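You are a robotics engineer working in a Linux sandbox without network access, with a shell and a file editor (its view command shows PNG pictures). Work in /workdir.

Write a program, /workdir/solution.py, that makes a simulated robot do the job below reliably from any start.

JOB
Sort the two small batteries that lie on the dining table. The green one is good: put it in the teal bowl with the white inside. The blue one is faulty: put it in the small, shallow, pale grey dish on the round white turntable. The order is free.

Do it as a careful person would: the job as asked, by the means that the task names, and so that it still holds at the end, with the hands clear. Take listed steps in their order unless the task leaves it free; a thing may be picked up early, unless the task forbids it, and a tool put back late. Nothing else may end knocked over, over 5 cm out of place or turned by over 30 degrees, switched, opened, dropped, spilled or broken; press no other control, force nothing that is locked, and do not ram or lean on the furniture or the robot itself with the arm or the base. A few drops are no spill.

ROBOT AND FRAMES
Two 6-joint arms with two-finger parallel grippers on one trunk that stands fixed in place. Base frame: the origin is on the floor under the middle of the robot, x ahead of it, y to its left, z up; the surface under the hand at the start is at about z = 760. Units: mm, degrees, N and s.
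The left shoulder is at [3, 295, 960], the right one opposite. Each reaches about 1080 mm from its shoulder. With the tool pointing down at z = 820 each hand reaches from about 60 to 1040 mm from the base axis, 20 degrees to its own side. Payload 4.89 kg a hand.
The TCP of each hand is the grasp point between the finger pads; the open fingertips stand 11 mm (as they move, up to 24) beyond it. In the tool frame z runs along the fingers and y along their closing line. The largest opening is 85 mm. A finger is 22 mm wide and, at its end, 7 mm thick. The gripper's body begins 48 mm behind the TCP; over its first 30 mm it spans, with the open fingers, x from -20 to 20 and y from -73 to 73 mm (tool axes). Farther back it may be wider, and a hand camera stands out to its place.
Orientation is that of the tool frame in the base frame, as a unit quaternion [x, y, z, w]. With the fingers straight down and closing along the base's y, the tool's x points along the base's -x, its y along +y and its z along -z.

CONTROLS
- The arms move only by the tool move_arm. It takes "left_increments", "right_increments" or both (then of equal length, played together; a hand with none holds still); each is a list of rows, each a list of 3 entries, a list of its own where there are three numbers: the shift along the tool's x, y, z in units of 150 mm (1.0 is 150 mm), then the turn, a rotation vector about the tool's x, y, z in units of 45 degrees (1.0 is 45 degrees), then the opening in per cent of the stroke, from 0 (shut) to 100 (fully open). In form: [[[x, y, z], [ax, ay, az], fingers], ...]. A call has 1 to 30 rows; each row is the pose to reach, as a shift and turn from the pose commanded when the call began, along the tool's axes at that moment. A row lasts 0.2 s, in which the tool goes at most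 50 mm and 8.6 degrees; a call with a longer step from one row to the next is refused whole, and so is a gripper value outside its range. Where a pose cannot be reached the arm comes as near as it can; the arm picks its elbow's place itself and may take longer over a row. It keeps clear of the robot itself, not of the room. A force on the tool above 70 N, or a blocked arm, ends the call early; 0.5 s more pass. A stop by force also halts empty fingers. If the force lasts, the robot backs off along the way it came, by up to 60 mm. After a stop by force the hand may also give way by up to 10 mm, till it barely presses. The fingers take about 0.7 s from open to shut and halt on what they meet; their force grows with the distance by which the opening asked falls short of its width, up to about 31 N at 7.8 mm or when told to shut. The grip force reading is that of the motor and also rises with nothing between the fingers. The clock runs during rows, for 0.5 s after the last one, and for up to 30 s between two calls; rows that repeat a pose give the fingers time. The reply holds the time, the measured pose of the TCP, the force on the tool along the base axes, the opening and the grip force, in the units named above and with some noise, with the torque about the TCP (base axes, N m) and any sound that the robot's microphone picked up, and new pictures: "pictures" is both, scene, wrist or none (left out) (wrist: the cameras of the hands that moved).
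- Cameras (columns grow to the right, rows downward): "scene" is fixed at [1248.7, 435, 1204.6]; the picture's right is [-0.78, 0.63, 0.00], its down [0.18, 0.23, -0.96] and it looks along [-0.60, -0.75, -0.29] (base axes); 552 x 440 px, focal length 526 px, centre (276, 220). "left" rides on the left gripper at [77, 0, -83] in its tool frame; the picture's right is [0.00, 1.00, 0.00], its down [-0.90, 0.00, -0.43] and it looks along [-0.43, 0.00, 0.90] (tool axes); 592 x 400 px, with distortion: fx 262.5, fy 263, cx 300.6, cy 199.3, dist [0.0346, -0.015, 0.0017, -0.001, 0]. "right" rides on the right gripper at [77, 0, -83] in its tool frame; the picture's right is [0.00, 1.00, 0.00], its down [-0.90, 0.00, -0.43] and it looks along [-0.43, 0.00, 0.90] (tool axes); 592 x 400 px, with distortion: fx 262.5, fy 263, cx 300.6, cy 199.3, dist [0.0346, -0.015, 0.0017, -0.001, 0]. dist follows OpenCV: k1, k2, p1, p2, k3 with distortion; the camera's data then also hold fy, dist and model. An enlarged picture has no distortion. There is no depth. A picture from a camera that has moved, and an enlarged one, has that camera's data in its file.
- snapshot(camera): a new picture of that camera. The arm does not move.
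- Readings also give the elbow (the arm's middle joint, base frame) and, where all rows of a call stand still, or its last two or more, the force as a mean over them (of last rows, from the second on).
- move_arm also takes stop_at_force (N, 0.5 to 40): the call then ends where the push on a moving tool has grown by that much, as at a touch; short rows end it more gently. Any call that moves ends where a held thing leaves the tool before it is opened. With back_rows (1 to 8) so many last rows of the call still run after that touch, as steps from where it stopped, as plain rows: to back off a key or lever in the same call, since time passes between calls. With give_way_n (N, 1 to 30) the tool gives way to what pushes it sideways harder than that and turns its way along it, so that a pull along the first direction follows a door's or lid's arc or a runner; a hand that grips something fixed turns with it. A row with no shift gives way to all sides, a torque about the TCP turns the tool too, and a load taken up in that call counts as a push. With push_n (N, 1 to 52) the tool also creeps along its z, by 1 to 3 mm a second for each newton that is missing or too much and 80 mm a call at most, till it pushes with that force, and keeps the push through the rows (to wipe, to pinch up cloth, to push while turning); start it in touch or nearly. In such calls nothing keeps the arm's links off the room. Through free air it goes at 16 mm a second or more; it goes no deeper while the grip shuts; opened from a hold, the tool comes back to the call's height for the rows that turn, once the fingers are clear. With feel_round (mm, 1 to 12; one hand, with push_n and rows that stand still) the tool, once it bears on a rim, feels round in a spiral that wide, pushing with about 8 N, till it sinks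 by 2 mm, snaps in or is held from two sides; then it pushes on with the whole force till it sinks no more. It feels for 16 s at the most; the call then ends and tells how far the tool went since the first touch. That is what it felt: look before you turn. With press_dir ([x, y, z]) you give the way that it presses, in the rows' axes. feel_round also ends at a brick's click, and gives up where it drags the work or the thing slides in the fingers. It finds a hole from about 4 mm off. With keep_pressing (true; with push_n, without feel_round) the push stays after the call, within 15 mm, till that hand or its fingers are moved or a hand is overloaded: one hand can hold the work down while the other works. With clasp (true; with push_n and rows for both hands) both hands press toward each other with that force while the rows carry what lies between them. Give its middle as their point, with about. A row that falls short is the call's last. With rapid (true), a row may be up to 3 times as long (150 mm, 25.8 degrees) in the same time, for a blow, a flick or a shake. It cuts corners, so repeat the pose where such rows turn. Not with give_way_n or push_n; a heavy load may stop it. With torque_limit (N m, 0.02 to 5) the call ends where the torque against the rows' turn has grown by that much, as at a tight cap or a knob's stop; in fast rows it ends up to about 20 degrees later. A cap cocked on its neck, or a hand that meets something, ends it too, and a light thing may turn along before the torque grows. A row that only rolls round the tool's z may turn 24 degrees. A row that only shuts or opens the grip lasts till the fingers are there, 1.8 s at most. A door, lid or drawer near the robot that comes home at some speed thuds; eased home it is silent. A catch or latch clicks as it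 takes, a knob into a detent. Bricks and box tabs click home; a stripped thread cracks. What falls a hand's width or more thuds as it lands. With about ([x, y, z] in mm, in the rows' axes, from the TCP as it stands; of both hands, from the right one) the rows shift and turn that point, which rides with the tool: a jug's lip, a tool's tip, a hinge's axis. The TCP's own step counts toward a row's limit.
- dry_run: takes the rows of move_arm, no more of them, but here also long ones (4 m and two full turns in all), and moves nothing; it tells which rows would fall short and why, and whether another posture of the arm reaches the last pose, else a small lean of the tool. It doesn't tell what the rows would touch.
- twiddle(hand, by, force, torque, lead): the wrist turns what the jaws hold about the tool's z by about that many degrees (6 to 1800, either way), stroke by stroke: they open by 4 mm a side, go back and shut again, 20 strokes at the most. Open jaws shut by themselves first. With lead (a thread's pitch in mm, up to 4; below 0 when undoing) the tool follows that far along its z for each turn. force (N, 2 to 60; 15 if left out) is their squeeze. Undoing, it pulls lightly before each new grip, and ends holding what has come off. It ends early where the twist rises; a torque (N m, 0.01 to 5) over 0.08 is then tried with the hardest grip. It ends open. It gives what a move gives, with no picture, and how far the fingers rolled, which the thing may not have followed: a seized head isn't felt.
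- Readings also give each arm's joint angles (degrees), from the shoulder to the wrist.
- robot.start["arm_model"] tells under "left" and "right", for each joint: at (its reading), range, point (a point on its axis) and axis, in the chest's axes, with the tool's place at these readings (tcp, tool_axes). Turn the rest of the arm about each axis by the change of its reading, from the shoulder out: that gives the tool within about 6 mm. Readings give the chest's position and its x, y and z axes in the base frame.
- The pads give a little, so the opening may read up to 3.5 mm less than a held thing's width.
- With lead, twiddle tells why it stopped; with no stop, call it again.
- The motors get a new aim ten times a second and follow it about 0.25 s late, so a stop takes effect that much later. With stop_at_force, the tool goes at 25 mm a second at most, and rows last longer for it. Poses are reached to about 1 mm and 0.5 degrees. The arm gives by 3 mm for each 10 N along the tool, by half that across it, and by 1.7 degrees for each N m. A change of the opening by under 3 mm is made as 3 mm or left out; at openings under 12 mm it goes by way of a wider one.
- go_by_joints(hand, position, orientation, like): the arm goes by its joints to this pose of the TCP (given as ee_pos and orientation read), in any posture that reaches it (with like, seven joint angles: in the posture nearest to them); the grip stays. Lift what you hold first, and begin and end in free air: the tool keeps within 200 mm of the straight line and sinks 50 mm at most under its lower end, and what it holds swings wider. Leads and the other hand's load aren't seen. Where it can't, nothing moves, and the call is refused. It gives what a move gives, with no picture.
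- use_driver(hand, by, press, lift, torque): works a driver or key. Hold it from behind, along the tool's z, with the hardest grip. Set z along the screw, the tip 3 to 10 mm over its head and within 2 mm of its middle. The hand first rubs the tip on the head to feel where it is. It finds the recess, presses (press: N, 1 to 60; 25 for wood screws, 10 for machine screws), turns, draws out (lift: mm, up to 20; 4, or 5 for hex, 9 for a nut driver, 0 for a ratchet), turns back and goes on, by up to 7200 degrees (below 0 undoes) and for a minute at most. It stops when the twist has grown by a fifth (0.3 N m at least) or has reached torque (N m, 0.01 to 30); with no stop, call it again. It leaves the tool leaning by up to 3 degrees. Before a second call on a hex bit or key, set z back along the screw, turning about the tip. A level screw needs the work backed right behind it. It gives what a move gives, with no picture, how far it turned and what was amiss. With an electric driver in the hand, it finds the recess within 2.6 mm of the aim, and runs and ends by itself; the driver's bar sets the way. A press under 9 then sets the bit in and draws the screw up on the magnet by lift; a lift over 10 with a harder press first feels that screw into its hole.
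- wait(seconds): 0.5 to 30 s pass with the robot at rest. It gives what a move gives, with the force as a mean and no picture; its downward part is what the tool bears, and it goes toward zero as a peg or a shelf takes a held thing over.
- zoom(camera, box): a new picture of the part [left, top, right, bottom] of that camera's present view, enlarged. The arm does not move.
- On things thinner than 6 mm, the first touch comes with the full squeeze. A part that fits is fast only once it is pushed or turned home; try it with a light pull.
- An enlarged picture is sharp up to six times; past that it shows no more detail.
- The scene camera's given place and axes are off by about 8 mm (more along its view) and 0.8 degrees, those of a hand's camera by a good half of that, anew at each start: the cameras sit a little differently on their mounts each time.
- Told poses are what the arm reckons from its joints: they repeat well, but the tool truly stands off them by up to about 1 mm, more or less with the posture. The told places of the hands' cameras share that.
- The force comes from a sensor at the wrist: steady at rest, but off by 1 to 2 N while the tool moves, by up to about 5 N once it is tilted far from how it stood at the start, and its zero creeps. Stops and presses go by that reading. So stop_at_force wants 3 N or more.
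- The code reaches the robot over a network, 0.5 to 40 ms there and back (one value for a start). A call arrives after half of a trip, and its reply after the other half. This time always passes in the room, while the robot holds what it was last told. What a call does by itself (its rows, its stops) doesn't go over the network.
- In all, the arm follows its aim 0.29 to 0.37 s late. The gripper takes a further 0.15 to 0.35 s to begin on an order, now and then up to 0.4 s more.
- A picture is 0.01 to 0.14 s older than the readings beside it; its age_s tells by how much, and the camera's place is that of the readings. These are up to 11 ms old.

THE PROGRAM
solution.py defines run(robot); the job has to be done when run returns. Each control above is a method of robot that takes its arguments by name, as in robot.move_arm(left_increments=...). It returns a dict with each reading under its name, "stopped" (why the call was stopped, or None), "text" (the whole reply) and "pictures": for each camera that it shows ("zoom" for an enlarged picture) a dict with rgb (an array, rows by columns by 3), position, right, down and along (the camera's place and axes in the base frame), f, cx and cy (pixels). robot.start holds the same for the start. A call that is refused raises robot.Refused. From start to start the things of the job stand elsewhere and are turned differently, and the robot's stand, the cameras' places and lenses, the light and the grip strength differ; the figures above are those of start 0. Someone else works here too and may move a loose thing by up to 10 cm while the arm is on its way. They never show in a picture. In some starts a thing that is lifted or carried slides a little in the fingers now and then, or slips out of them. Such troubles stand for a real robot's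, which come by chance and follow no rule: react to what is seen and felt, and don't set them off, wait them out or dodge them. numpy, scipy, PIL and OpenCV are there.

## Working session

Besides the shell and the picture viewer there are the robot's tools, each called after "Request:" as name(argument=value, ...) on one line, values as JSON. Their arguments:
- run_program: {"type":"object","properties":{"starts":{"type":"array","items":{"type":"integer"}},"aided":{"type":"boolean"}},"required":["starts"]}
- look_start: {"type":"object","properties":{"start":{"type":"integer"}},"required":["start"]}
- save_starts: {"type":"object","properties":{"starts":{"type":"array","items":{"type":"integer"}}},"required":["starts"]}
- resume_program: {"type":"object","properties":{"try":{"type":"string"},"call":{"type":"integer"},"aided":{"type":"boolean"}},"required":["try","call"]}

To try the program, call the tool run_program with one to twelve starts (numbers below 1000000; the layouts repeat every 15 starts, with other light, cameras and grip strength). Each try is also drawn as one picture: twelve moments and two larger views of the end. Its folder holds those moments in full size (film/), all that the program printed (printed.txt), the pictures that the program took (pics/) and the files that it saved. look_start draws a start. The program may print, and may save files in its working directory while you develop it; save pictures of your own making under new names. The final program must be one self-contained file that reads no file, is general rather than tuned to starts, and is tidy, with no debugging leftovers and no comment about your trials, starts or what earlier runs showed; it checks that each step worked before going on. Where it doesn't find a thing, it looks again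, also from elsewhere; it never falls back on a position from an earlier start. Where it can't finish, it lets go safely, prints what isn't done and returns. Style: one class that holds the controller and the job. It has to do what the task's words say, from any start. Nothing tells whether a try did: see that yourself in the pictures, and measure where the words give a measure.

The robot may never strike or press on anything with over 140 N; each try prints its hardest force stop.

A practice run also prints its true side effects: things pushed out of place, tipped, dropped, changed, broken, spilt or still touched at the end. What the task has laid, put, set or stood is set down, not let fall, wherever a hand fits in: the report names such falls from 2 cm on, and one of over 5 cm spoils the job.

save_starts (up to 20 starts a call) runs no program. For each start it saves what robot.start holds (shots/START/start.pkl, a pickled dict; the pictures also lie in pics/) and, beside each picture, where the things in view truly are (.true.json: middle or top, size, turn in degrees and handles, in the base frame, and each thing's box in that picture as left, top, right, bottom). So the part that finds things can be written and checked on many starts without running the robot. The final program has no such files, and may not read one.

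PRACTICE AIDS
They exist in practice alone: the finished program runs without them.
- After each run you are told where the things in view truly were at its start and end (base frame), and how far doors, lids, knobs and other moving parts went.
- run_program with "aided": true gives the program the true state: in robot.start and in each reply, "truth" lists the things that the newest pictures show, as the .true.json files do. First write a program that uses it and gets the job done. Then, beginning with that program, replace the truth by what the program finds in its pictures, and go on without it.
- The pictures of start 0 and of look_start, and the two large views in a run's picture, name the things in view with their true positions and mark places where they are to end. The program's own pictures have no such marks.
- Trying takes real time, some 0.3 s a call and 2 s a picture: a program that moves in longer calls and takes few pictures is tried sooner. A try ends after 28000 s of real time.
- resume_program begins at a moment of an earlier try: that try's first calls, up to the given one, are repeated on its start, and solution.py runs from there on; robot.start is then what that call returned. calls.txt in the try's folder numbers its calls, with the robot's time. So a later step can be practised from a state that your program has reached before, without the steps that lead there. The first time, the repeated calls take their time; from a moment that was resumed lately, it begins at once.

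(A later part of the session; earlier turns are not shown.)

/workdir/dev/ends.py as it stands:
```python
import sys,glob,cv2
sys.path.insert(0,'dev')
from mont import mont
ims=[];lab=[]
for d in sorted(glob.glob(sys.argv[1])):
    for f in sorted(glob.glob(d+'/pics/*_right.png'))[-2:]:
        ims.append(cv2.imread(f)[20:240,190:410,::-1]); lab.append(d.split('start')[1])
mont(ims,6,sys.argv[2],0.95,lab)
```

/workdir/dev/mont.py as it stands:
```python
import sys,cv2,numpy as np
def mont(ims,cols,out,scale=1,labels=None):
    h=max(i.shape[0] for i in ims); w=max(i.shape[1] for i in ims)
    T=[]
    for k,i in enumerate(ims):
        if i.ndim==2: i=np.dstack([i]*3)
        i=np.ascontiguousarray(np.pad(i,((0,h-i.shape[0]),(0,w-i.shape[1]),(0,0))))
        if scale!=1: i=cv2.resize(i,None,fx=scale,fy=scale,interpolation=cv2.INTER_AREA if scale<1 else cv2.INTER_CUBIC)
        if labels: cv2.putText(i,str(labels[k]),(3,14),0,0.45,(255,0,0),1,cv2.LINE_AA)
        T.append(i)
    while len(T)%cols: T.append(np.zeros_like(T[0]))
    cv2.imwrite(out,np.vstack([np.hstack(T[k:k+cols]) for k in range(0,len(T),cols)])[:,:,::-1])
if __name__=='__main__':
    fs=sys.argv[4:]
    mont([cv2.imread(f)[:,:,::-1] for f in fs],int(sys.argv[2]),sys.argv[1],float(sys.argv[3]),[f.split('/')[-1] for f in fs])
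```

```bash
cd /workdir && python dev/ends.py 'runs/021*' ends021.png && python dev/ends.py 'runs/022*' ends022.png; for d in runs/02[12]*; do echo -n "${d#*start}:$(grep -c empty $d/printed.txt) "; done; echo; md5sum solution.py runs/022_start3012/solution.py
```

```text
3000:0 3001:0 3002:0 3003:0 3004:1 3005:0 3006:2 3007:0 3008:0 3009:1 3010:0 3011:2 140551:0 3012:0 3013:0 3014:0 303030:0 515152:0 660667:0 71202:0 777777:0 812349:0 88819:0 999998:1 
cd807211d4b2285201370f24f510a1e6  solution.py
cd807211d4b2285201370f24f510a1e6  runs/022_start3012/solution.py
```

View /workdir/ends021.png

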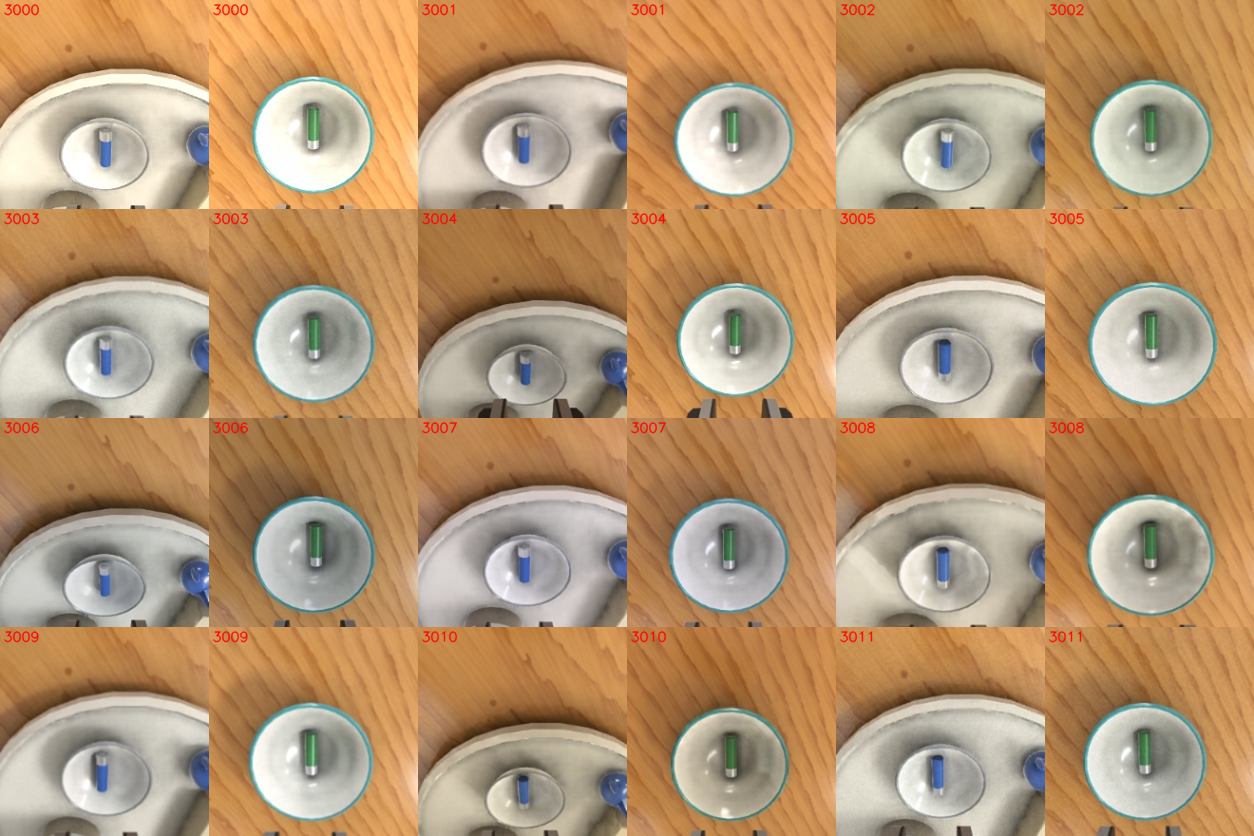

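View /workdir/ends022.png

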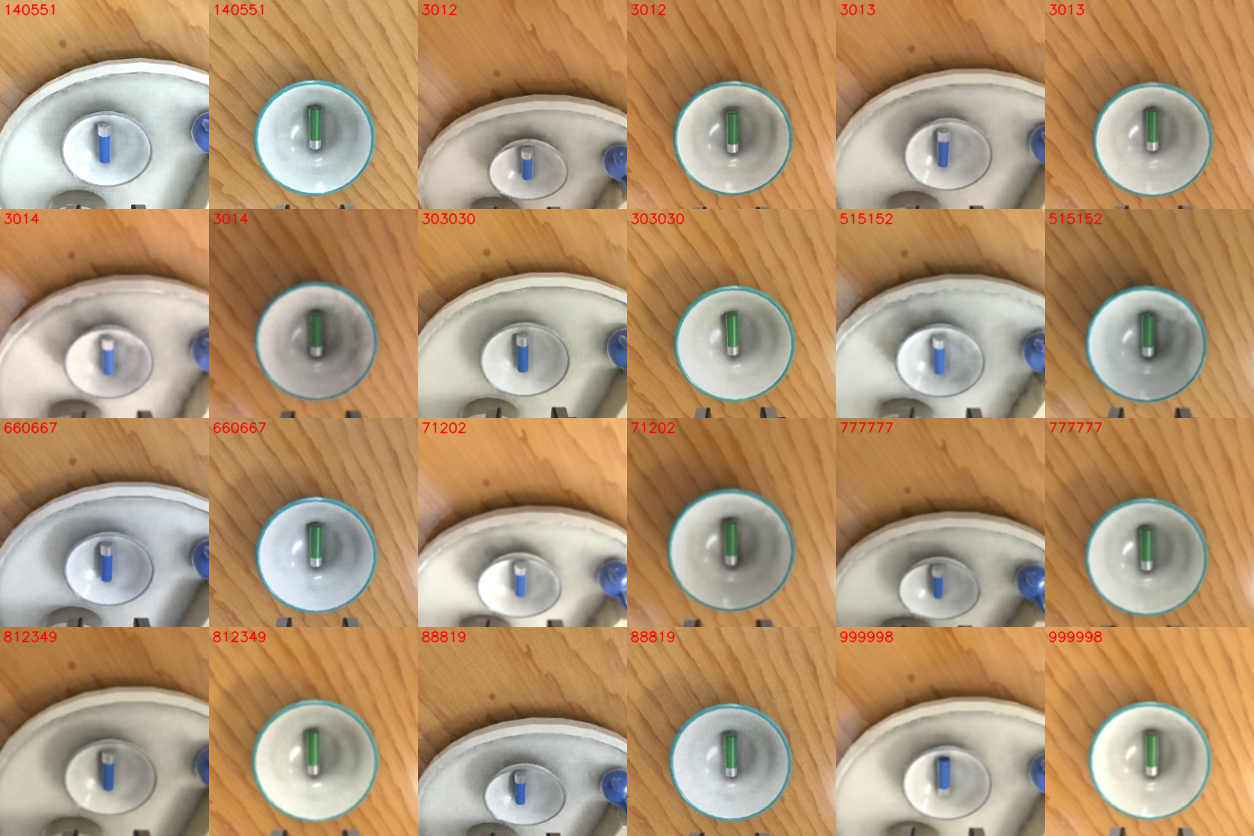

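```bash
cd /workdir && md5sum solution.py dev/main.py && python3 -c "import ast;ast.parse(open('solution.py').read());print('parses')" && wc -l solution.py && grep -nE "open\(|truth|pickle|imwrite|\.save\(" solution.py; ls
```

```text
cd807211d4b2285201370f24f510a1e6  solution.py
cd807211d4b2285201370f24f510a1e6  dev/main.py
parses
597 solution.py
dev
ends013.png
ends021.png
ends022.png
m1014.png
m1017.png
miss.png
pics
runs
shots
solution.py
start0
```

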